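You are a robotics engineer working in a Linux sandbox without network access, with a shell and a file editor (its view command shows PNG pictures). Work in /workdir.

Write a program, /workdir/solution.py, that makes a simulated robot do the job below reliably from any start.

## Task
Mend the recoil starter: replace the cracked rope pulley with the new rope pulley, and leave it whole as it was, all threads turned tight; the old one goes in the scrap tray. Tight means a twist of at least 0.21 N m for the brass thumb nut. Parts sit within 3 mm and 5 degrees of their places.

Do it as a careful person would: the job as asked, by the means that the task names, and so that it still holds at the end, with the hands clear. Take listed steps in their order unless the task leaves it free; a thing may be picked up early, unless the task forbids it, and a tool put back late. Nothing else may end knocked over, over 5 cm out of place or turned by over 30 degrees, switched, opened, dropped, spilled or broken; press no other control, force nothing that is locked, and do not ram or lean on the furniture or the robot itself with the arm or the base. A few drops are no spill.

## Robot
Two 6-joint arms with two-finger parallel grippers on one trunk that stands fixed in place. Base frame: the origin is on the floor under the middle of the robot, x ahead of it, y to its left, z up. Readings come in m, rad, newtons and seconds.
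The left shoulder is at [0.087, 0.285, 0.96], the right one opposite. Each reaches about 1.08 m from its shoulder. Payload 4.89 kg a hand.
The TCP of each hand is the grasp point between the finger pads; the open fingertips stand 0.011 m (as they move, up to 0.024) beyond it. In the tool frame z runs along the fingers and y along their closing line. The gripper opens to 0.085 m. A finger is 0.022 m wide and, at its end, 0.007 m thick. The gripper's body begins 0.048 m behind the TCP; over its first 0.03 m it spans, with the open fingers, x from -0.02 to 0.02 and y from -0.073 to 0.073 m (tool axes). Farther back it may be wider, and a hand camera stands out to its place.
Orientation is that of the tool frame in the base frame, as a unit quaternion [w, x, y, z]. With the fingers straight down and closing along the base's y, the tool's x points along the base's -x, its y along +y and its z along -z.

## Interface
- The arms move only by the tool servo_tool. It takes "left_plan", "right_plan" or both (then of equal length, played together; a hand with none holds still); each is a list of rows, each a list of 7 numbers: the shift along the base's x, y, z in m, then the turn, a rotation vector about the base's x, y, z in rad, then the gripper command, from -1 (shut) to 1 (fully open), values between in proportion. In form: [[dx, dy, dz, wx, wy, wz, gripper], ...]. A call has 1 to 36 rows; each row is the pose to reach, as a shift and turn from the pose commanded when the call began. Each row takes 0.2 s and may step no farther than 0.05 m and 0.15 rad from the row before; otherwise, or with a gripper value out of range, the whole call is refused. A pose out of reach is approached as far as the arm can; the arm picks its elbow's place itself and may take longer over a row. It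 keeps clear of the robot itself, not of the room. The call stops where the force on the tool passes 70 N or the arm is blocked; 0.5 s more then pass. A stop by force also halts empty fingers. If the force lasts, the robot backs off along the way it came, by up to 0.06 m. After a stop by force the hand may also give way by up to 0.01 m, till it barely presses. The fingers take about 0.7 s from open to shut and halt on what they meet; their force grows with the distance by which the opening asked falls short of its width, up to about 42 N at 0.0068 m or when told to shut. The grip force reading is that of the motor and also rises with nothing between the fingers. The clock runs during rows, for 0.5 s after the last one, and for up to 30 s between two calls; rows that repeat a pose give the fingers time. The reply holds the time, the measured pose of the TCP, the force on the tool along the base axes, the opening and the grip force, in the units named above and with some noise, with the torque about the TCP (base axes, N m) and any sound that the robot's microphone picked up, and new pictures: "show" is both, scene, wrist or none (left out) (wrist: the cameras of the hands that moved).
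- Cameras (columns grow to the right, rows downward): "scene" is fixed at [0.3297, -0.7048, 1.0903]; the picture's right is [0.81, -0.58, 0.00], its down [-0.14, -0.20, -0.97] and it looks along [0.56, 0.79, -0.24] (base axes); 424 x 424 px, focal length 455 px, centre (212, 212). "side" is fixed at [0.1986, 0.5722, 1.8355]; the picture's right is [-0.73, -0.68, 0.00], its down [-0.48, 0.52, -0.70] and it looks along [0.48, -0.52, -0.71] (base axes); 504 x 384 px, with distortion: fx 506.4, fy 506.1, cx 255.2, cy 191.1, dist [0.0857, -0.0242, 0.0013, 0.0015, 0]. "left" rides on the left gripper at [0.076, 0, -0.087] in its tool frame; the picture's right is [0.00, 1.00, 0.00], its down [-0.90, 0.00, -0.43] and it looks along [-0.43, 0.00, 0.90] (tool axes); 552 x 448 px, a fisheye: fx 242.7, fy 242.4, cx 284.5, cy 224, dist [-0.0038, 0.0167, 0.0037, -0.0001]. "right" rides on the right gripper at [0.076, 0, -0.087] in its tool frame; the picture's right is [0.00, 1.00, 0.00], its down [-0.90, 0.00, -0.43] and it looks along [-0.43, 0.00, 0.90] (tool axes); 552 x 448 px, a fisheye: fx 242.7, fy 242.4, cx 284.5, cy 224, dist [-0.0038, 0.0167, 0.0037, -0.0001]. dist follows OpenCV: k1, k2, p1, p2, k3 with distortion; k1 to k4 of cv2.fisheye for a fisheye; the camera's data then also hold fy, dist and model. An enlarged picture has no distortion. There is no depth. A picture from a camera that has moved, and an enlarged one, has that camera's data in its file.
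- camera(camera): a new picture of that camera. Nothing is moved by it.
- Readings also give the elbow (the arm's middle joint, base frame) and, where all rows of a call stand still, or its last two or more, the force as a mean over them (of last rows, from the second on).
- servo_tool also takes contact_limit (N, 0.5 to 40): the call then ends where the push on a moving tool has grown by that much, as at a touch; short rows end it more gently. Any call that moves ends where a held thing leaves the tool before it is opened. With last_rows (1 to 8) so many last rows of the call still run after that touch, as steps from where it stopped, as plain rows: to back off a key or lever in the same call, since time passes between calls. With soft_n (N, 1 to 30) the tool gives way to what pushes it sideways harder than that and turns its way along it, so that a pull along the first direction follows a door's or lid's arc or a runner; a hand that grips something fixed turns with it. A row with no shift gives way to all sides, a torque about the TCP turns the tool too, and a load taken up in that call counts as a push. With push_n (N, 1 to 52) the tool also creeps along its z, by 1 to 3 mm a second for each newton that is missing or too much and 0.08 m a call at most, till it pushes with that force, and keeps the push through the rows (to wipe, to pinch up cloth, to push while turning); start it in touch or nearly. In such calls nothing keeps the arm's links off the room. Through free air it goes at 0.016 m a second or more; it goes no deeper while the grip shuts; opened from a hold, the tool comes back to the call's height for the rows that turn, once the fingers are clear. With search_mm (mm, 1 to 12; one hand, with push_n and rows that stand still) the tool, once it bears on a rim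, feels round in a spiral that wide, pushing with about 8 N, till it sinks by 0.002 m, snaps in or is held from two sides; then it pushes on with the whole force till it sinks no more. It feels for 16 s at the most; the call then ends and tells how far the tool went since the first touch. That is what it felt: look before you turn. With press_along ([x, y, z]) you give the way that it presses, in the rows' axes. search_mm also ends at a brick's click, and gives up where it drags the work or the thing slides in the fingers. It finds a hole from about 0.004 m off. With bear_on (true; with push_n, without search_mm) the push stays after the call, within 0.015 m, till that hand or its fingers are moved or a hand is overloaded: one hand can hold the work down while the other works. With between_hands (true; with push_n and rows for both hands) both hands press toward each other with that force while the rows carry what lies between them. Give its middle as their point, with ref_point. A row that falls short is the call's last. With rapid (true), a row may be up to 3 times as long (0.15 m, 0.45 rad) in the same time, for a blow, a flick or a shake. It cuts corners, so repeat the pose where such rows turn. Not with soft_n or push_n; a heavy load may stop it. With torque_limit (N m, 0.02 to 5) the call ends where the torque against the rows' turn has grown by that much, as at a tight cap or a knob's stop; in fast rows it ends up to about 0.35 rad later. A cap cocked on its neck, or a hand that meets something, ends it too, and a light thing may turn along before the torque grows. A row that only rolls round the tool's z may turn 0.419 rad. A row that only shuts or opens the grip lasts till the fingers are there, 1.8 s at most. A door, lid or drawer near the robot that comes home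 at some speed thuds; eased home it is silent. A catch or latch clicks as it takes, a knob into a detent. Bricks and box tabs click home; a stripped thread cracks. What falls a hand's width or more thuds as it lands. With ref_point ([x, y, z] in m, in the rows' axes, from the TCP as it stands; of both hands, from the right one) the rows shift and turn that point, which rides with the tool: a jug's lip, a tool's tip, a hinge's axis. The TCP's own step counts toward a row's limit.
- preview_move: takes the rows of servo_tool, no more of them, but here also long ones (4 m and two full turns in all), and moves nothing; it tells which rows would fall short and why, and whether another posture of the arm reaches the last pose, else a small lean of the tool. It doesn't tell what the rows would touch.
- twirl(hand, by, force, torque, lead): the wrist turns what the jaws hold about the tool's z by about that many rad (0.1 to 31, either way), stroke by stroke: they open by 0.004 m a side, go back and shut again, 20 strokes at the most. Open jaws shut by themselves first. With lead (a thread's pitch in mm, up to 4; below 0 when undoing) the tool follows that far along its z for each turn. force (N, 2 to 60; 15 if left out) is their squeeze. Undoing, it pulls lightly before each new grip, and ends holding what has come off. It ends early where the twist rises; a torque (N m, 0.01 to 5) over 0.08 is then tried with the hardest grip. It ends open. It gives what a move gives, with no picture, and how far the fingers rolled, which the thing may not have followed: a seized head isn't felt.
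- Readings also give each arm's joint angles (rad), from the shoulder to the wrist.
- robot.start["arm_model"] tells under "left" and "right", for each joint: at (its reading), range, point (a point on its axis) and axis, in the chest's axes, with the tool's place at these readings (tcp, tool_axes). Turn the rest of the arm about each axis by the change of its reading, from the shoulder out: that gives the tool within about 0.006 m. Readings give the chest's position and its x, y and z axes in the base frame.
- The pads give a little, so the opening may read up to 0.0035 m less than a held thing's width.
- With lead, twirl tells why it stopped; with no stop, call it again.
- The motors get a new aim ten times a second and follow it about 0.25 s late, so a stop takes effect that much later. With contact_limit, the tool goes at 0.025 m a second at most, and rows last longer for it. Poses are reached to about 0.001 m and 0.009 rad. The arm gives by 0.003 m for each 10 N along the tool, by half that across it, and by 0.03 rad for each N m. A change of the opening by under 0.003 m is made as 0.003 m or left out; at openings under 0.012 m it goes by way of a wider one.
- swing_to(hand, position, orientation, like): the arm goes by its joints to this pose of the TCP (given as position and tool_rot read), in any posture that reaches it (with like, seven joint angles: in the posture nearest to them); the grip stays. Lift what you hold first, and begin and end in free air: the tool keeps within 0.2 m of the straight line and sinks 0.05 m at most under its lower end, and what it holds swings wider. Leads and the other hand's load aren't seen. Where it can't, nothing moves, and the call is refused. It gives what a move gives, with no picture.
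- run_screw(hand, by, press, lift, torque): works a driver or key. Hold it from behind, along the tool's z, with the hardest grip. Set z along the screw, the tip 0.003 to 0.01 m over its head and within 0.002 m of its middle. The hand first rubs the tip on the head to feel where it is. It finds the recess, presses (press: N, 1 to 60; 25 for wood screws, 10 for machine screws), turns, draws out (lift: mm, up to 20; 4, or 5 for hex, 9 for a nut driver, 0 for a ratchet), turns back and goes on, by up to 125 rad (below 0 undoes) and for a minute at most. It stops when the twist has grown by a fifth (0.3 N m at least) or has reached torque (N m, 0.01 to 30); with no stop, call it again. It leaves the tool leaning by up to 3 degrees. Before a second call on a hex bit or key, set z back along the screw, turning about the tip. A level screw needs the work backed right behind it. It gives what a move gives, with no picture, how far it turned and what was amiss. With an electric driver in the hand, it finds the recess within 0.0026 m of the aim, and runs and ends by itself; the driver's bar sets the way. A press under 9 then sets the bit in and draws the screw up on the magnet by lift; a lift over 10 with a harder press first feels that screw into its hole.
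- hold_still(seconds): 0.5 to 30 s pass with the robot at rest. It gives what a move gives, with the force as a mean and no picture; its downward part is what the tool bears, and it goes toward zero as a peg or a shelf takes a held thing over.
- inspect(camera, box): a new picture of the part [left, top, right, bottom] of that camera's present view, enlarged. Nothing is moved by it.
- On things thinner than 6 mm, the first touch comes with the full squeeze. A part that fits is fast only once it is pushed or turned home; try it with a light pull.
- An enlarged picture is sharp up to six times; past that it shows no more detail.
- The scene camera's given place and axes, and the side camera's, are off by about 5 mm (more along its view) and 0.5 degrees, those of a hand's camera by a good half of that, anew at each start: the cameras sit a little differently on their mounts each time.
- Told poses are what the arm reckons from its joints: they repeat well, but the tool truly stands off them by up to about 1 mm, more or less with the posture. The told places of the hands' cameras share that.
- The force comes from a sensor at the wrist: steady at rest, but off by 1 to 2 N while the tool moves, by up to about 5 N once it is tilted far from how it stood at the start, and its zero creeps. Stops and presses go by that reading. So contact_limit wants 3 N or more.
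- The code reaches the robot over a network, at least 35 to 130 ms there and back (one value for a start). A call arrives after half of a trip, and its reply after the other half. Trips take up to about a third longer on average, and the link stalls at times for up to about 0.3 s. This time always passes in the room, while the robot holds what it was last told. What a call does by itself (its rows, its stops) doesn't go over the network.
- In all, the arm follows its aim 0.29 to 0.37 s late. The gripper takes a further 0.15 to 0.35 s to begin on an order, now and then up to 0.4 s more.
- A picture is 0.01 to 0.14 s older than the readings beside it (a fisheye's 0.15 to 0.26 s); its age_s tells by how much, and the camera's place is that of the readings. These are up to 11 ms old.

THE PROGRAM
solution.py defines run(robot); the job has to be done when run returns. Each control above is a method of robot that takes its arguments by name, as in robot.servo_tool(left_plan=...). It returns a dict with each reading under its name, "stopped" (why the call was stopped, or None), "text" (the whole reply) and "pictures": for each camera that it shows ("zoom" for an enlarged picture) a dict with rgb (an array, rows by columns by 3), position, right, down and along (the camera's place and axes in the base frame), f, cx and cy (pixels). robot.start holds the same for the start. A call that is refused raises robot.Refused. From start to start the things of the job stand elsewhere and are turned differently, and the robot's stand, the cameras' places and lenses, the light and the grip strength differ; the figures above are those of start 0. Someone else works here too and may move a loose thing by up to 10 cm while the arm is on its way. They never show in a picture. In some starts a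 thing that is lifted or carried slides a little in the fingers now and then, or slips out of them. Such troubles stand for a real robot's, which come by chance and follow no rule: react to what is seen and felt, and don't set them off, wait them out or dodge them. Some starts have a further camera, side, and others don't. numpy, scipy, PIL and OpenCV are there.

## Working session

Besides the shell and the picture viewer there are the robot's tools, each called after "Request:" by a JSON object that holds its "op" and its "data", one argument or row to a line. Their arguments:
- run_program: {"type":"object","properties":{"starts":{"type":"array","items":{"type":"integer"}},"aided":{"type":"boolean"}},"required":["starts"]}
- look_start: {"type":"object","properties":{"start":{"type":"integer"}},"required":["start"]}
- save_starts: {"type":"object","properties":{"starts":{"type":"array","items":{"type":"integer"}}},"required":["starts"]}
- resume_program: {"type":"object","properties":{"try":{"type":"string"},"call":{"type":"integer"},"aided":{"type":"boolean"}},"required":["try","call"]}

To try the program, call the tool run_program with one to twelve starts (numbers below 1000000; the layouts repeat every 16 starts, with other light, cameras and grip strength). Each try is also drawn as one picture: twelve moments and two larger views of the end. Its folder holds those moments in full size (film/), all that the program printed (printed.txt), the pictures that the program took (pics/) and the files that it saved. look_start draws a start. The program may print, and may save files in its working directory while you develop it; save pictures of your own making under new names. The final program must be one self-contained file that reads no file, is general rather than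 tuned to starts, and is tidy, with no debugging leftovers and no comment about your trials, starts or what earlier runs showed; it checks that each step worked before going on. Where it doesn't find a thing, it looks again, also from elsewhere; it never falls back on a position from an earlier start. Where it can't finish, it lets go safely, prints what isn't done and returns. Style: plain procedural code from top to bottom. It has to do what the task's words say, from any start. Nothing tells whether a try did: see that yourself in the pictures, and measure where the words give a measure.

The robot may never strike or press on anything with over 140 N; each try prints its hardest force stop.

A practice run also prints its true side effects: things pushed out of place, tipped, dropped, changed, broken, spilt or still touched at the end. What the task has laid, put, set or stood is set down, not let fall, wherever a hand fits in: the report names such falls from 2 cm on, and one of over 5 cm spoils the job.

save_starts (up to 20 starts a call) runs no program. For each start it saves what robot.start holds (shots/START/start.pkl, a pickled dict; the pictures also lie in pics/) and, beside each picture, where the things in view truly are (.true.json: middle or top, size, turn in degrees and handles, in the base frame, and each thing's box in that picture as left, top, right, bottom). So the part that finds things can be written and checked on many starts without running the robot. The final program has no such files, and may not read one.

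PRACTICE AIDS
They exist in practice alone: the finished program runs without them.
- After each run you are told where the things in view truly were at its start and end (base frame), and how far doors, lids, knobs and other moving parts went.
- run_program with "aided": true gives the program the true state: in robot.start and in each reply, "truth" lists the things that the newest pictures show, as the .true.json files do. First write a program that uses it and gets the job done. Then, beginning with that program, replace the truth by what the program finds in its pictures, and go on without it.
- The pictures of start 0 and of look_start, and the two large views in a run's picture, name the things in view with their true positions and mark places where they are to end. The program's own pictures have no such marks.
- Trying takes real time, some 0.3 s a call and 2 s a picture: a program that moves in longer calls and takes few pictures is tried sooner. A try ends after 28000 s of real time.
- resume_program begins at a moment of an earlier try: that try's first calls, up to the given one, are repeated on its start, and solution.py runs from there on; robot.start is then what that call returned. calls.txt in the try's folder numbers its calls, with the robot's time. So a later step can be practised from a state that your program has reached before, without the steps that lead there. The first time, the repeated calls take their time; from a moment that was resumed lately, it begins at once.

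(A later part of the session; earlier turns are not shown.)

Request:
{"op": "run_program", "data": {
  "starts": [16,21,25,28],
  "aided": true
}}

```text
start 16: the program ran to its end; ended at 746 s after 422 calls; force stops 0; side effects: none; picture: runs/023_start16/film.png
truly, at the start (base frame, m): new rope pulley middle [0.928, -0.298, 0.766], turned -67.0 degrees; pawl middle [0.864, 0.126, 0.802], turned 28.0 degrees; pawl middle [0.846, 0.154, 0.802], turned -152.0 degrees; friction plate middle [0.855, 0.14, 0.816], turned -90.0 degrees; brass thumb nut middle [0.855, 0.14, 0.83], turned -90.0 degrees; cracked rope pulley middle [0.855, 0.14, 0.786], turned -90.0 degrees; scrap top [0.806, -0.07, 0.75], turned 59.0 degrees; scrap tray middle [0.806, -0.07, 0.759], turned 59.0 degrees; starter board middle [0.855, -0.06, 0.743], turned -90.0 degrees; starter housing middle [0.855, 0.14, 0.789], turned -90.0 degrees
truly, at the end (base frame, m): new rope pulley middle [0.928, -0.299, 0.766], turned -67.0 degrees; pawl middle [0.865, 0.125, 0.802], turned 28.0 degrees; pawl middle [0.856, 0.186, 0.786], turned -139.0 degrees; friction plate middle [0.747, 0.313, 0.747], turned -90.0 degrees; brass thumb nut middle [0.815, 0.301, 0.747], turned -16.0 degrees; cracked rope pulley middle [0.855, 0.139, 0.786], turned -90.0 degrees; scrap top [0.806, -0.071, 0.75], turned 59.0 degrees
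Trying to take off the thumb nut: dropped for the test.
Trying to take off the friction plate: dropped for the test.
Trying to take off the near pawl: dropped for the test.
Trying to take off the near pawl: the fingers find no room round it.
Trying to take off the near pawl: the fingers find no room round it.
Trying to take off the near pawl: the fingers find no room round it.
Trying to take off the near pawl: the fingers find no room round it.
Trying to take off the near pawl: the fingers find no room round it.
Trying to take off the near pawl: the fingers find no room round it.
Trying to take off the near pawl: the fingers find no room round it.
Not done: take off the near pawl; take off the far pawl; lay the cracked pulley in the tray; fit the new pulley; fit the near pawl; fit the far pawl; fit the friction plate; fit and tighten the thumb nut

start 21: the program ran to its end; ended at 724 s after 384 calls; force stops 0; side effects: none; picture: runs/023_start21/film.png
truly, at the start (base frame, m): new rope pulley middle [0.959, -0.152, 0.766], turned -162.0 degrees; pawl middle [0.914, 0.226, 0.802], turned 28.0 degrees; pawl middle [0.896, 0.254, 0.802], turned -152.0 degrees; friction plate middle [0.905, 0.24, 0.816], turned -90.0 degrees; brass thumb nut middle [0.905, 0.24, 0.83], turned -90.0 degrees; cracked rope pulley middle [0.905, 0.24, 0.786], turned -90.0 degrees; scrap top [0.848, 0.048, 0.75], turned -12.0 degrees; starter housing middle [0.905, 0.24, 0.789], turned -90.0 degrees; scrap tray middle [0.848, 0.048, 0.759], turned -12.0 degrees; starter board middle [0.905, 0.04, 0.743], turned -90.0 degrees
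truly, at the end (base frame, m): 
Trying to take off the thumb nut: dropped for the test.
Trying to take off the thumb nut: the thumb nut is not where it should be.
Trying to take off the friction plate: dropped for the test.
Trying to take off the near pawl: dropped for the test.
Trying to take off the near pawl: the near pawl is not where it should be.
Trying to set it down: the near pawl is not where it should be.
Trying to set it down: the near pawl is not where it should be.
Trying to take off the near pawl: it is no longer between the fingers.
Trying to take off the near pawl: it is no longer between the fingers.
Trying to take off the near pawl: the near pawl is not where it should be.
Trying to take off the near pawl: the near pawl is not where it should be.
Trying to take off the near pawl: the near pawl is not where it should be.
Trying to take off the near pawl: the near pawl is not where it should be.
Not done: take off the near pawl; take off the far pawl; lay the cracked pulley in the tray; fit the new pulley; fit the near pawl; fit the far pawl; fit the friction plate; fit and tighten the thumb nut

start 25: the program ran to its end; ended at 749 s after 421 calls; force stops 0; side effects: none; picture: runs/023_start25/film.png
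truly, at the start (base frame, m): new rope pulley middle [0.82, -0.293, 0.766], turned -119.0 degrees; pawl middle [0.864, 0.126, 0.802], turned 28.0 degrees; pawl middle [0.846, 0.154, 0.802], turned -152.0 degrees; friction plate middle [0.855, 0.14, 0.816], turned -90.0 degrees; brass thumb nut middle [0.855, 0.14, 0.83], turned -90.0 degrees; cracked rope pulley middle [0.855, 0.14, 0.786], turned -90.0 degrees; scrap top [0.779, -0.093, 0.75], turned -99.0 degrees; scrap tray middle [0.779, -0.093, 0.759], turned -99.0 degrees; starter housing middle [0.855, 0.14, 0.789], turned -90.0 degrees
truly, at the end (base frame, m): new rope pulley middle [0.82, -0.293, 0.766], turned -119.0 degrees; pawl middle [0.865, 0.126, 0.802], turned 28.0 degrees; pawl middle [0.823, 0.209, 0.763], turned -122.0 degrees; friction plate middle [0.883, 0.313, 0.747], turned -90.0 degrees; brass thumb nut middle [0.816, 0.302, 0.747], turned -11.0 degrees; cracked rope pulley middle [0.855, 0.14, 0.786], turned -90.0 degrees; scrap top [0.779, -0.093, 0.75], turned -99.0 degrees
Trying to take off the thumb nut: dropped for the test.
Trying to take off the friction plate: dropped for the test.
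Trying to take off the near pawl: dropped for the test.
Trying to take off the near pawl: the fingers find no room round it.
Trying to take off the near pawl: the fingers find no room round it.
Trying to take off the near pawl: the fingers find no room round it.
Trying to take off the near pawl: the fingers find no room round it.
Trying to take off the near pawl: the fingers find no room round it.
Trying to take off the near pawl: the fingers find no room round it.
Trying to take off the near pawl: the fingers find no room round it.
Not done: take off the near pawl; take off the far pawl; lay the cracked pulley in the tray; fit the new pulley; fit the near pawl; fit the far pawl; fit the friction plate; fit and tighten the thumb nut

start 28: the program ran to its end; ended at 462 s after 264 calls; force stops 0; side effects: none; picture: runs/023_start28/film.png
truly, at the start (base frame, m): new rope pulley middle [0.775, -0.293, 0.766], turned 93.0 degrees; pawl middle [0.864, 0.126, 0.802], turned 28.0 degrees; pawl middle [0.846, 0.154, 0.802], turned -152.0 degrees; friction plate middle [0.855, 0.14, 0.816], turned -90.0 degrees; brass thumb nut middle [0.855, 0.14, 0.83], turned -90.0 degrees; cracked rope pulley middle [0.855, 0.14, 0.786], turned -90.0 degrees; scrap top [0.816, -0.094, 0.75], turned -126.0 degrees; scrap tray middle [0.816, -0.094, 0.759], turned -126.0 degrees; starter board middle [0.855, -0.06, 0.743], turned -90.0 degrees
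truly, at the end (base frame, m): new rope pulley middle [0.775, -0.293, 0.766], turned 93.0 degrees; pawl middle [0.864, 0.126, 0.802], turned 28.0 degrees; pawl middle [0.884, 0.318, 0.745], turned 44.0 degrees; friction plate middle [0.747, 0.314, 0.747], turned -90.0 degrees; brass thumb nut middle [0.815, 0.302, 0.747], turned -150.0 degrees; cracked rope pulley middle [0.855, 0.14, 0.786], turned -90.0 degrees; scrap top [0.816, -0.094, 0.75], turned -126.0 degrees
Trying to take off the thumb nut: dropped for the test.
Trying to take off the friction plate: dropped for the test.
Trying to take off the near pawl: dropped for the test.
Trying to take off the near pawl: it is no longer between the fingers.
Trying to take off the near pawl: it is no longer between the fingers.
Trying to take off the near pawl: it is no longer between the fingers.
Trying to take off the near pawl: it is no longer between the fingers.
Trying to take off the near pawl: it is no longer between the fingers.
Trying to take off the near pawl: it is no longer between the fingers.
Trying to take off the near pawl: it is no longer between the fingers.
Not done: take off the near pawl; take off the far pawl; lay the cracked pulley in the tray; fit the new pulley; fit the near pawl; fit the far pawl; fit the friction plate; fit and tighten the thumb nut
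```

```bash
cd /workdir && ls && cat mk.sh && cat dev/wrap.py && wc -l dev/p1.py dev/p2.py && cat dev/p1.py
```

```text
__pycache__
dev
mk.sh
pics
runs
shots
solution.py
start0
tmp
tools
#!/bin/sh
cd /workdir
if [ "$1" = final ]; then cat dev/p1.py dev/p2.py > solution.py; else cat dev/p1.py dev/p2.py dev/wrap.py > solution.py; fi
python3 -m py_compile solution.py && (python3 -m pyflakes solution.py 2>/dev/null; true)


# ======================= development logging (not part of the final file)
import pickle as _pk, time as _time, traceback as _tb, os as _os
_LOG = open("log.txt", "w"); _S = dict(t=0, n=0, truth=None, depth=0, views=0); _VIEWS = []
def _p(*a):
    _LOG.write("%3d %6.1f %s" % (_S["n"], _S["t"], " " * _S["depth"]) + " ".join(map(str, a)) + "\n"); _LOG.flush()
def _show(T):
    return "None" if T is None else "(%.1f %.1f %.1f y%.1f t%.1f)" % (*(T[:3, 3] * 1000), yaw_of(T) / DEG, min(tilt_of(T), np.pi - tilt_of(T)) / DEG)
def _name(shape):
    return [k for k, v in globals().items() if v is shape][0]
_TN = dict(NUT_ON_SIDE="brass thumb nut", NUT_UPSIDE_DOWN="brass thumb nut", PLATE_UPSIDE_DOWN="friction plate", PAWL_ON_SIDE="pawl", PAWL_UPSIDE_DOWN="pawl", NUT="brass thumb nut", PLATE="friction plate", PAWL="pawl", OLD_PULLEY="cracked rope pulley", NEW_PULLEY="new rope pulley", TRAY="scrap tray", HOUSING="starter housing", STARTER="starter housing")
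class _Spy:
    def __init__(self, robot): self._r = robot
    def __getattr__(self, k):
        f = getattr(self._r, k)
        if k in ("start", "Refused"): return f
        def g(**kw):
            reply = f(**kw); _S["n"] += 1; _S["t"] = reply.get("time_s", _S["t"]); _S["reply"] = reply
            if reply.get("truth"): _S["truth"] = reply["truth"]
            return reply
        return g
_servo = servo
def servo(hand, rows, **limits):
    try:
        if _S.get("drop") and hand.held and _S["drop"][0] <= _S["leg"] and not (len(rows) and np.any(rows[-1][3:]) and not np.any(rows[-1][:3])):
            k = int(_S["drop"][1] * (len(rows) - 2)) + 1; _S["drop"] = None
            _p("!! INJECTED DROP", hand.held.name, "row", k, "of", len(rows))
            plan = [[*map(float, r), min(hand.command + 0.45, 1) if i >= k - 2 else hand.command] for i, r in enumerate((rows + [rows[-1]] * 3)[:k + 3][:36])]
            read(hand, hand.robot.servo_tool(**{hand.name + "_plan": plan})); hand.aim = hand.pose; hand.command = plan[-1][-1]
            hand.robot.hold_still(seconds=1.5); thing = hand.held; thing.pose = hand.pose @ hand.hold; hand.held, thing.lost = None, True
            raise Trouble("dropped for the test")
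        _S["leg"] = _S.get("leg", 0) + 1
        return _servo(hand, rows, **limits)
    finally:
        r = _S["reply"]
        _p(".", hand.name[0], _show(hand.pose), "w%.1f" % (hand.width * 1000), "F", r.get(hand.name + "_force"), "Tz", hand.twist, "j%.2f" % hand.wrist, limits or "", (r.get("stopped") or "")[:110],
           [l for l in r["text"].split("\n") if "sound" in l or "heard" in l] or "")
_mv = make_view
def make_view(hand, picture):
    v = _mv(hand, picture); v.n = _S["n"]; v.truth = _S["truth"]; return v
_locate = locate
def locate(view, shape, guess, spread):
    pose = _locate(view, shape, guess, spread); name = _name(shape)
    if _S.get("quiet"): return pose
    tr = [t for t in view.truth or [] if t["name"] == _TN.get(name)]
    ref = guess if pose is None else pose
    tr = min(tr, key=lambda t: norm(np.array(t["centre"][:2]) - ref[:2, 3])) if tr else None
    _p("locate", name, "guess", _show(guess), "->", _show(pose), "s%.2f" % (score(view, shape, pose) if pose is not None else 0),
       "true (%.0f %.0f %.0f y%.0f t%.0f)" % (tr["centre"][0] * 1000, tr["centre"][1] * 1000, tr["foot_top_z"][0] * 1000, tr["yaw"], tr["tilt"]) if tr else "")
    _VIEWS.append(dict(n=view.n, png=cv2.imencode(".png", view.lens["rgb"])[1], lens={k: v for k, v in view.lens.items() if k != "rgb"}, camera=view.camera, tool=view.tool, width=view.width,
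                       held=view.held and (_name(view.held[0]), view.held[1]), shape=name, guess=guess, spread=spread, pose=pose, truth=tr))
    return pose
def _trace(name):
    f = globals()[name]
    def g(*a, **k):
        _p(">", name, *[getattr(x, "name", x if isinstance(x, str) else "") for x in a]); _S["depth"] += 1
        try: return f(*a, **k)
        except Trouble as e: _p("! TROUBLE", name, e); raise
        finally: _S["depth"] -= 1
    globals()[name] = g
_DROPS = dict(nut=1, plate=1, pawl=1, pulley=0)
_carry = carry
def carry(job, hand, pose):
    name = hand.held.name; seen = _S.setdefault("seen", {}); key = (name, _S.get("step"))
    if key not in seen and _DROPS.get(name.split()[-1], 0) > _S["rng"].random():
        _S["drop"] = (1, _S["rng"].random() * 0.6) if _S["rng"].random() < 0.7 else (0, 0.99)
    seen[key] = 1; _S["leg"] = 0
    try: return _carry(job, hand, pose)
    finally: _S["drop"] = None
_persist = persist
def persist(job, name, *a):
    _S["step"] = name; return _persist(job, name, *a)
_recognise = recognise
def recognise(job, view, thing, *a):
    _S["quiet"] = True; s = _recognise(job, view, thing, *a); _S["quiet"] = False
    tr = [t for t in view.truth or [] if t["name"] == _TN.get(_name(thing.shape))]
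    _p("recognise", _name(thing.shape), _show(thing.pose), "s%.2f" % s, "true", *["(%.0f %.0f %.0f y%.0f t%.0f)" % (t["centre"][0] * 1000, t["centre"][1] * 1000, t["foot_top_z"][0] * 1000, t["yaw"], t["tilt"]) for t in tr])
    _VIEWS.append(dict(n=view.n, png=cv2.imencode(".png", view.lens["rgb"])[1], lens={k: v for k, v in view.lens.items() if k != "rgb"}, camera=view.camera, tool=view.tool, width=view.width,
                       held=None, shape=_name(thing.shape), guess=a[0][0][0], spread=a[0][0][1], pose=thing.pose if s else None, truth=min(tr, key=lambda t: norm(np.array(t["centre"][:2]) - thing.pose[:2, 3])) if tr else None, wide=True))
    return s
for _n in "persist search calibrate map_bench reach_for close_on park release hand_over slide_on tighten start_thread carry free_hand lower_onto tip_over take".split(): _trace(_n)
_run = run
def run(robot):
    _S["rng"] = np.random.default_rng(int(abs(robot.start["left_position"][0]) * 1e4 + robot.start["pictures"]["left"]["rgb"].sum() % 1000))
    try: _run(_Spy(robot))
    except Exception: _p(_tb.format_exc()); raise
    finally: _pk.dump(_VIEWS, open("views.pkl", "wb"))
  437 dev/p1.py
  797 dev/p2.py
 1234 total
"""Replace the cracked rope pulley of a recoil starter.

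The left hand strips the starter (thumb nut, friction plate, two pawls), lays the cracked
pulley in the scrap tray, fits the new pulley and builds the starter up again. A pulley that
one hand cannot carry all the way changes hands on a bare spot of the bench. Things are found
by fitting their edges in the pictures of the hand cameras. Poses are 4 x 4 matrices in the
base frame; a thing's own frame has its origin in the middle of its foot and z up.
"""
from types import SimpleNamespace

import cv2
import numpy as np
from numpy.linalg import inv, norm
from scipy.optimize import least_squares
from scipy.spatial.transform import Rotation

MM = 0.001
DEG = np.pi / 180


class Trouble(Exception):
    """A step did not go as it should."""


# ---------------------------------------------------------------- poses

def frame(position=(0, 0, 0), turn=(0, 0, 0)):
    pose = np.eye(4)
    pose[:3, :3] = Rotation.from_rotvec(turn).as_matrix()
    pose[:3, 3] = position
    return pose


def upright(position, yaw=0.0):
    return frame(position, (0, 0, yaw))


def raised(pose, height):
    return frame((0, 0, height)) @ pose


def apply(pose, points):
    return points @ pose[:3, :3].T + pose[:3, 3]


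def turn_of(pose):
    return Rotation.from_matrix(pose[:3, :3]).as_rotvec()


def yaw_of(pose):
    return np.arctan2(-pose[0, 1], pose[1, 1])


def tilt_of(pose):
    return np.arccos(np.clip(pose[2, 2], -1, 1))


def levelled(pose):
    return upright(pose[:3, 3], yaw_of(pose))


def apart(a, b):
    """Level distance between two poses."""
    return norm(a[:2, 3] - b[:2, 3])


def wrap(angle, period=2 * np.pi):
    return (angle + period / 2) % period - period / 2


# ---------------------------------------------------------------- shapes (drawn in mm)
# An edge point holds its place (x, y, z), its tangent (x, y, z) and the level direction (x, y)
# from which alone it shows, as the foot of a wall does; that is zero if it shows from all
# sides. Outlines run anticlockwise.

def level_edges(xy, z, tangent, foot):
    zero = np.zeros(len(xy))
    return np.column_stack([xy * MM, zero + z * MM, tangent, zero, foot * tangent[:, ::-1] * (1, -1)])


def ring(radius, z, centre=(0, 0), foot=0):
    angle = np.linspace(0, 2 * np.pi, int(12 * np.sqrt(radius)), endpoint=False)
    out = np.column_stack([np.cos(angle), np.sin(angle)])
    return level_edges(centre + radius * out, z, out[:, ::-1] * (-1, 1), foot)


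def outline(corners, z, spacing, foot=0):
    sides = []
    for start, end in zip(np.array(corners), np.roll(corners, -1, axis=0)):
        length = norm(end - start)
        count = max(1, int(length / spacing))
        shares = (np.arange(count)[:, None] + 1) / (count + 1)
        tangents = np.tile((end - start) / length, (count, 1))
        sides.append(level_edges(start + shares * (end - start), z, tangents, foot))
    return np.vstack(sides)


def rectangle(x, y):
    return [(x, y), (-x, y), (-x, -y), (x, -y)]


def on_side(rims, flanks, pose):
    """The edges of a thing that lies at this pose with its top toward -y: its rims, and the
    flanks (x, y, bottom, top) that stand out at its ends."""
    rims = np.vstack(rims)
    tangents = rims[:, 3:6] @ pose[:3, :3].T
    underside = np.cross(tangents, pose[:3, 2])[:, 2] < 0
    facing = np.where(rims[:, 6:].any(axis=1), 1, -1) * underside
    points = np.vstack([np.linspace((x, y, bottom), (x, y, top), 12) for x, y, bottom, top in flanks])
    return [np.column_stack([apply(pose, rims[:, :3]), tangents, 0 * facing, facing]),
            np.column_stack([apply(pose, points * MM), np.tile((0, 1, 0, 0, 0), (len(points), 1))])]


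def make_shape(edges, face, tint, period=0.0, solids=(), grips=(), tips=0, slack=np.inf, tipping=(), axle=0):
    """face: points of even colour, whose tint lies within the given least and most.
    period: the turn after which it looks the same (0 if round).
    solids: cylinders (radius, bottom, top) on its axis, which hide what lies behind them.
    grips: ways to take it (turn of the tool, width, opening on the way), the usual one first.
    tips: the height of the fingertips in a grip.
    slack: how far one picture may misjudge its level.
    tipping: for a thing that lies, the leans of the tool to take it and to set it down.
    axle: for a cylinder that lies along y, the height of its axis."""
    edges = np.vstack(edges)
    radius, height = norm(edges[:, :2], axis=1).max(), edges[:, 2].max()
    return SimpleNamespace(
        edges=edges, face=face[:, :3], tint=np.array(tint), period=period, radius=radius, height=height,
        solids=np.reshape(solids, (-1, 3)) * MM, bulk=[(radius, height)], tips=tips * MM, slack=slack * MM,
        grips=[SimpleNamespace(turn=turn * DEG, width=width * MM, opening=opening * MM)
               for turn, width, opening in grips],
        tipping=[lean * DEG for lean in tipping], axle=axle * MM)


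def round_grips(width, opening):
    return [(turn, width, opening) for turn in (0, 90, 45, -45)]


# Tints are (red - green) / (red + green) and (green - blue) / (green + blue).
WHITE = (-0.1, -0.1), (0.1, 0.085)
GREY = (-0.11, -0.12), (0.11, 0.18)
BEIGE = (-0.05, 0.07), (0.17, 0.32)
RED = (0.14, -0.2), (1, 0.18)
ORANGE = (0.17, 0.13), (0.6, 1)
BRASS = (0.02, 0.3), (0.34, 1)

WINDOW = np.array([(30, -5.95), (43.6, -8.65), (43.6, 8.65), (30, 5.95)])
PIN_OFFSET = 19
NEW_PULLEY, OLD_PULLEY = (make_shape(
    [ring(58, 15), outline(WINDOW, 15, 1.5), outline(-WINDOW, 15, 1.5), ring(29, 15, foot=1),
     ring(28.9, 30.5), ring(7.2, 30.7), ring(1.7, 40, (0, PIN_OFFSET)), ring(1.7, 40, (0, -PIN_OFFSET))],
    ring(50, 15), tint, np.pi, [(58, 0, 14), (29, 15, 30)], round_grips(57, 80), tips=19, slack=0.6)
    for tint in (WHITE, BEIGE))

PAWL_BORE = -10.5
PAWL_GRIPS = [(90, 32.6, 44), (0, 10, 24)]
PAWL_OUTLINE = np.array([(9.5, -3.95), (16.3, -0.5), (9.5, 3.95)] + [
    (PAWL_BORE + 5.8 * np.cos(a), 5.8 * np.sin(a)) for a in np.linspace(43, 317, 21) * DEG])
PAWL, PAWL_UPSIDE_DOWN = (make_shape(
    [outline(corners, 10.7, 1), outline(corners, 0.2, 2, foot=1), ring(3.45, 10.7, (PAWL_BORE, 0))],
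    outline(rectangle(5, 2), 10.7, 1), ORANGE, 2 * np.pi,
    grips=PAWL_GRIPS, tips=2.5, slack=1.1, tipping=tipping)
    for corners, tipping in ((PAWL_OUTLINE, ()), (PAWL_OUTLINE[::-1] * (1, -1), (0, 66))))
PAWL_ON_SIDE = make_shape(
    on_side([outline(PAWL_OUTLINE, 10.8, 1), outline(PAWL_OUTLINE, 0.2, 1, foot=1)],
            [(16.3, 0, 0.5, 10.5), (-16.3, 0, 0.5, 10.5), (-6.3, 3.95, 0.5, 10.5)],
            frame((0, 5.5 * MM, 4.8 * MM), (0, 5.3 * DEG, 0)) @ frame(turn=(np.pi / 2, 0, 0))),
    outline(rectangle(5, 2), 8.8, 1), ORANGE, 2 * np.pi,
    grips=PAWL_GRIPS, tips=1, slack=1.1, tipping=(0, 66))

PLATE = make_shape([ring(26.55, 3), ring(11.9, 3, foot=1), ring(11.6, 14), ring(4.9, 14)], ring(20, 3), GREY,
                   solids=[(12, 3, 13)], grips=round_grips(24, 42), tips=4.5, slack=0.9)
PLATE_UPSIDE_DOWN = make_shape([ring(26.55, 14), ring(26.8, 11, foot=1), ring(4.9, 14)], ring(16, 14), GREY,
                               grips=round_grips(53.5, 70), tips=2.5, slack=0.9, tipping=(31, 75))

NUT = make_shape([ring(13.5, 15), ring(13.9, 3, foot=1), ring(4.7, 15)], ring(9, 15), BRASS,
                 solids=[(14, 0, 14)], grips=round_grips(27.5, 44), tips=2.5, slack=1.1)
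NUT_UPSIDE_DOWN = make_shape(
    [ring(13.5, 12), ring(13.9, 0, foot=1), ring(10, 12, foot=1), ring(9.8, 15), ring(4.7, 15)],
    ring(7.5, 15), BRASS, solids=[(10, 12, 14.5)], grips=round_grips(27.5, 44), tips=2.5, slack=1.1,
    tipping=(18, 66))
NUT_ON_SIDE = make_shape(
    on_side([ring(13.5, 15), ring(13.7, 3, foot=1), ring(9.8, 0, foot=1)],
            [(13.9, 0, 4, 14), (-13.9, 0, 4, 14)], frame((0, 9 * MM, 13.9 * MM), (np.pi / 2, 0, 0))),
    outline(rectangle(6, 3), 26.5, 1), BRASS, 2 * np.pi,
    grips=[(90, 27.5, 44), (0, 15, 30)], tips=8, slack=1.5, tipping=(0, 66), axle=13.9)

HOUSING = make_shape([outline(rectangle(78, 85), 9, 6), ring(68, 36), ring(64.9, 36)], ring(66.5, 36), RED,
                     np.pi, [(68, 9, 33)])
TRAY = make_shape([outline(rectangle(79.6, 74.3), 26, 6)], outline(rectangle(72, 67), 10, 10), GREY, np.pi)

# Seats in the housing's frame; the pawls' in the pulley's.
PULLEY_SEAT = frame((0, 0, 20 * MM))
PLATE_SEAT = frame((0, 0, 63 * MM))
NUT_SEAT = frame((0, 0, 77 * MM))
PAWL_SEATS = [upright((0, 0, 0), side) @ upright((0, -PIN_OFFSET * MM, 31 * MM), 28 * DEG)
              @ frame((-PAWL_BORE * MM, 0, 0)) for side in (np.pi, 0)]
STUD_TOP = 86 * MM
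BOARD_THICKNESS = 6 * MM
TRAY_FLOOR = 4 * MM

HOUSING.bulk = [(HOUSING.radius, 0.018), (0.07, HOUSING.height), (0.007, STUD_TOP)]
STARTER = make_shape(
    [HOUSING.edges] + [shape.edges + np.pad(seat[:3, 3], (0, 5)) for shape, seat in
                       ((OLD_PULLEY, PULLEY_SEAT), (PLATE, PLATE_SEAT), (NUT, NUT_SEAT))],
    HOUSING.face, RED, np.pi, [(68, 9, 33), (29, 35, 50), (27, 63, 65), (12, 66, 77), (14, 77, 91)], slack=3)


# ---------------------------------------------------------------- seeing

FREE = np.array([5 * MM] * 3 + [5 * DEG] * 3)
FLAT = FREE * [1, 1, 0, 0, 0, 1]
LEAST_SCORE = 0.45
SURE_SCORE = 0.55


def finger_reach(width):
    """How far the fingertips stand beyond the TCP at this opening."""
    return np.sqrt(0.0575 ** 2 - (width / 2 - 0.0055) ** 2) - 0.033


def project(lens, camera, points):
    local = (points - camera[:3, 3]) @ camera[:3, :3]
    if lens.get("model") == "fisheye":
        radius = np.hypot(local[..., 0], local[..., 1]) + 1e-9
        angle = np.arctan2(radius, local[..., 2])
        scale = angle * np.polyval([*lens["dist"][::-1], 1], angle ** 2) / radius
    else:
        scale = 1 / np.maximum(local[..., 2], 1e-3)
    focal = [lens["f"], lens.get("fy", lens["f"])]
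    return local[..., :2] * scale[..., None] * focal + [lens["cx"], lens["cy"]]


def sample(image, pixels):
    grid = (pixels.reshape(len(pixels), -1, 2) - 0.5).astype(np.float32)
    values = cv2.remap(image, grid, None, cv2.INTER_LINEAR, borderMode=cv2.BORDER_REPLICATE)
    return values.reshape(*pixels.shape[:-1], -1)


def colours(view, points):
    return sample(view.image, project(view.lens, view.camera, points))


def tinted(shape, rgb):
    """Which of these colours could be the shape's."""
    tint = (rgb[..., :2] - rgb[..., 1:]) / (rgb[..., :2] + rgb[..., 1:] + 5)
    return ((tint >= shape.tint[0]) & (tint <= shape.tint[1])).all(axis=-1)


def edge_field(image):
    """Per pixel a complex number: size 0 to 1 for the edge's strength, angle twice its direction."""
    image = cv2.GaussianBlur(np.log(image + 20), (0, 0), 0.8)
    along = (cv2.Sobel(image, -1, 0, 1) - 1j * cv2.Sobel(image, -1, 1, 0)) / 8
    return (along ** 2).sum(-1) / ((abs(along) ** 2).sum(-1) + 0.0006)


def make_view(hand, picture):
    camera = np.eye(4)
    camera[:3] = np.column_stack([picture[key] for key in ("right", "down", "along", "position")])
    image = cv2.GaussianBlur(np.ascontiguousarray(picture["rgb"], np.float32), (0, 0), 0.9)
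    return SimpleNamespace(lens=picture, camera=camera @ hand.correction, image=image,
                           field=edge_field(image), tool=hand.pose, width=hand.width,
                           held=hand.held and (hand.held.shape, hand.pose @ hand.hold))


def behind_solids(shape, pose, points, eye):
    points, eye = apply(inv(pose), points), apply(inv(pose), eye)
    slope = (eye - points)[:, :2] / np.maximum(eye[2] - points[:, 2:], 1e-3)
    nearest = -(points[:, :2] * slope).sum(1) / ((slope ** 2).sum(1) + 1e-9)
    hidden = np.zeros(len(points), bool)
    for radius, bottom, top in shape.solids:
        rise = np.clip(nearest, np.maximum(bottom - points[:, 2], 0), top - points[:, 2])
        passing = norm(points[:, :2] + rise[:, None] * slope, axis=1)
        hidden |= (points[:, 2] < top) & (passing < radius - 0.5 * MM)
    return hidden


def in_sight(view, points):
    """Which points lie in the picture and not behind the gripper."""
    pixels = project(view.lens, view.camera, points)
    seen = ((pixels > 5) & (pixels < np.array(view.image.shape[1::-1]) - 5)).all(-1)
    local, eye = apply(inv(view.tool), points), apply(inv(view.tool), view.camera[:3, 3])
    for x in (0.011, 0, -0.011):
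        share = (x - eye[0]) / np.minimum(local[..., 0] - eye[0], -1e-6)
        y, z = (eye[k] + share * (local[..., k] - eye[k]) for k in (1, 2))
        finger = (abs(y) > view.width / 2) & (abs(y) < view.width / 2 + 0.008 + 0.6 * (0.02 - z))
        seen &= ~((share < 1) & (z < finger_reach(view.width) + MM) & (finger | (z < -0.03)))
    return seen


def unhidden(view, shape, pose, points):
    """Which of the shape's points are in sight, past the shape itself and a held thing."""
    points, eye = apply(pose, points), view.camera[:3, 3]
    seen = in_sight(view, points) & ~behind_solids(shape, pose, points, eye)
    if view.held and view.held[0] is not shape:
        seen &= ~behind_solids(*view.held, points, eye)
    return seen


def visible_edges(view, shape, pose):
    edges, eye = shape.edges, apply(inv(pose), view.camera[:3, 3])
    if shape.axle:
        spin = frame((0, 0, shape.axle), (0, np.arctan2(eye[0], eye[2]), 0)) @ frame((0, 0, -shape.axle))
        edges = np.column_stack([apply(spin, edges[:, :3]), edges[:, 3:6] @ spin[:3, :3].T, edges[:, 6:]])
    facing = (((eye[:2] - edges[:, :2]) * edges[:, 6:]).sum(axis=1) > 0.02) | ~edges[:, 6:].any(axis=1)
    return edges[facing & unhidden(view, shape, pose, edges[:, :3])]


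def draw_edges(view, edges, pose):
    """Where these edge points fall in the picture, and their directions there."""
    points = apply(pose, edges[:, :3])
    pixels = project(view.lens, view.camera, points)
    along = project(view.lens, view.camera, points + 1e-4 * edges[:, 3:6] @ pose[:3, :3].T) - pixels
    return pixels, along / norm(along, axis=1, keepdims=True)


def score(view, shape, pose):
    """How well the picture shows the shape at this pose: about 0 for not at all, 1 at most."""
    edges = visible_edges(view, shape, pose)
    face = shape.face[unhidden(view, shape, pose, shape.face)]
    if len(edges) < len(shape.edges) / 5 or len(face) == 0:
        return 0.0
    if not tinted(shape, np.median(colours(view, apply(pose, face)), axis=0)):
        return 0.0
    pixels, along = draw_edges(view, edges, pose)
    field = view.field[pixels[:, 1].astype(int), pixels[:, 0].astype(int)]
    return float((field * (along[:, 0] - 1j * along[:, 1]) ** 2).real.mean())


def match(view, shape, pose, reach):
    """Pair the shape's edge points with the picture's edges up to reach pixels beside them."""
    edges = visible_edges(view, shape, pose)
    if len(edges) == 0:
        return None
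    pixels, along = draw_edges(view, edges, pose)
    across = along[:, ::-1] * [-1, 1]
    steps = np.arange(-reach - 1.5, reach + 1.6, 0.5)
    lines = pixels[:, None] + steps[:, None] * across[:, None]
    profile = sum(sample(view.image, lines + k * along[:, None]) for k in (-2, 0, 2)) / 3
    slope = norm(profile[:, 2:] - profile[:, :-2], axis=2) / (profile.mean((1, 2))[:, None] + 20)
    before, middle, after, steps = slope[:, :-2], slope[:, 1:-1], slope[:, 2:], steps[2:-2]
    peaks = middle * ((middle > before) & (middle >= after))
    best = np.arange(len(edges)), (np.sqrt(peaks) * np.exp(-(steps / reach) ** 2)).argmax(1)
    bend = np.minimum(before[best] - 2 * middle[best] + after[best], -1e-9)
    offset = steps[best[1]] + np.clip(0.25 * (before[best] - after[best]) / bend, -0.5, 0.5)
    weight = (peaks[best] > 0.015) * np.sqrt(peaks[best] / (peaks[best] + 0.1))
    return view, edges[:, :3], pixels + offset[:, None] * across, across, weight


def solve(pairings, pose, leeway, tolerance, camera_leeway=np.zeros(6)):
    """The pose, and the correction of the camera, that bring paired edges together."""
    def unpack(x):
        shift, correction = x[:6] * leeway, x[6:] * camera_leeway
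        return pose @ frame(shift[:3], shift[3:]), frame(correction[:3], correction[3:])

    def misfit(x):
        placed, correction = unpack(x)
        terms = [x]
        for view, points, pixels, across, weight in pairings:
            drawn = project(view.lens, view.camera @ correction, apply(placed, points))
            off = ((drawn - pixels) * across).sum(1) / tolerance
            terms.append(weight * tolerance * np.sign(off) * np.sqrt(np.log1p(off ** 2)))
        return np.concatenate(terms)

    return unpack(least_squares(misfit, np.zeros(12), max_nfev=15).x)


def fit(view, shape, pose, leeway, reaches):
    for reach in reaches:
        pairing = match(view, shape, pose, reach)
        if pairing:
            pose, _ = solve([pairing], pose, leeway, reach / 4)
    return pose


def scan(view, shape, guess, spread, count):
    """The likeliest poses in the plane of the guess, up to spread from it."""
    step = min(shape.radius / 22, 2.5 * MM)
    axis = np.arange(-spread - shape.radius - 2 * step, spread + shape.radius + 2 * step, step)
    x, y = np.meshgrid(axis, axis)

    def plane(z):
        return apply(guess, np.dstack([x, y, np.full_like(x, z)]))

    def cells_at(points, spin=1):
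        offsets = np.round((points[:, 0] + 1j * points[:, 1]) * spin / step)
        return (offsets.imag * len(axis) + offsets.real).astype(int)

    colour = tinted(shape, colours(view, plane(shape.face[0, 2]))).astype(np.uint8)
    colour = cv2.dilate(colour, np.ones((3, 3))).ravel()
    cells = np.flatnonzero(np.maximum(abs(x), abs(y)) <= spread)
    cells = cells[sum(colour[cells + offset] for offset in cells_at(shape.face)) > len(shape.face) / 3]
    edges = shape.edges[~shape.edges[:, 6:].any(axis=1)][::2]
    levels = np.round(edges[:, 2] / (2 * step)) * 2 * step
    fields = {z: (edge_field(colours(view, plane(z))) * in_sight(view, plane(z))).astype(np.complex64).ravel()
              for z in np.unique(levels)}
    best, best_yaw = np.full(len(cells), -np.inf), np.zeros(len(cells))
    for yaw in np.arange(0, shape.period + 1e-6, 2 * step / shape.radius):
        spin = np.exp(1j * yaw)
        expected = ((edges[:, 3] + 1j * edges[:, 4]) * spin).conj().astype(np.complex64) ** 2
        total = sum((fields[z].take(cells + offset) * direction).real
                    for z, offset, direction in zip(levels, cells_at(edges, spin), expected))
        best_yaw[total > best] = yaw
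        best = np.maximum(best, total)
    poses, places = [], np.column_stack([x.take(cells), y.take(cells)])
    while len(poses) < count and np.isfinite(best).any():
        k = best.argmax()
        poses.append(guess @ upright((*places[k], 0), best_yaw[k]))
        best[norm(places - places[k], axis=1) < 7 * step] = -np.inf
    return poses


def locate(view, shape, guess, spread):
    """The shape's pose in the picture, or None.

    It keeps the guess's level and tilt unless the picture speaks against them."""
    def rate(pose):
        return score(view, shape, pose)

    def level_fit(pose, level):
        shift = inv(guess) @ pose
        return fit(view, shape, guess @ upright((*shift[:2, 3], level), yaw_of(shift)), FLAT, (6, 3, 2))

    starts = scan(view, shape, guess, spread, 1 if spread < shape.radius else 4)
    if shape.period > np.pi:
        starts += [pose @ upright((0, 0, 0), np.pi) for pose in starts[:1]]
    starts = [fit(view, shape, pose, FLAT, (10,)) for pose in [guess] + starts]
    free = max((fit(view, shape, pose, FREE, (10, 6, 4, 2)) for pose in starts), key=rate)
    shift = inv(guess) @ free
    poses = [level_fit(pose, 0) for pose in starts + [free]]
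    if abs(shift[2, 3]) > shape.slack:
        poses.append(level_fit(free, shift[2, 3]))
    if tilt_of(shift) > max(2 * DEG, shape.slack / shape.radius):
        poses.append(free)
    pose = max(poses, key=rate)
    if rate(pose) < LEAST_SCORE:
        return None
    turn = yaw_of(inv(guess) @ pose)
    return pose @ upright((0, 0, 0), (wrap(turn, shape.period) if shape.period else 0) - turn)
```

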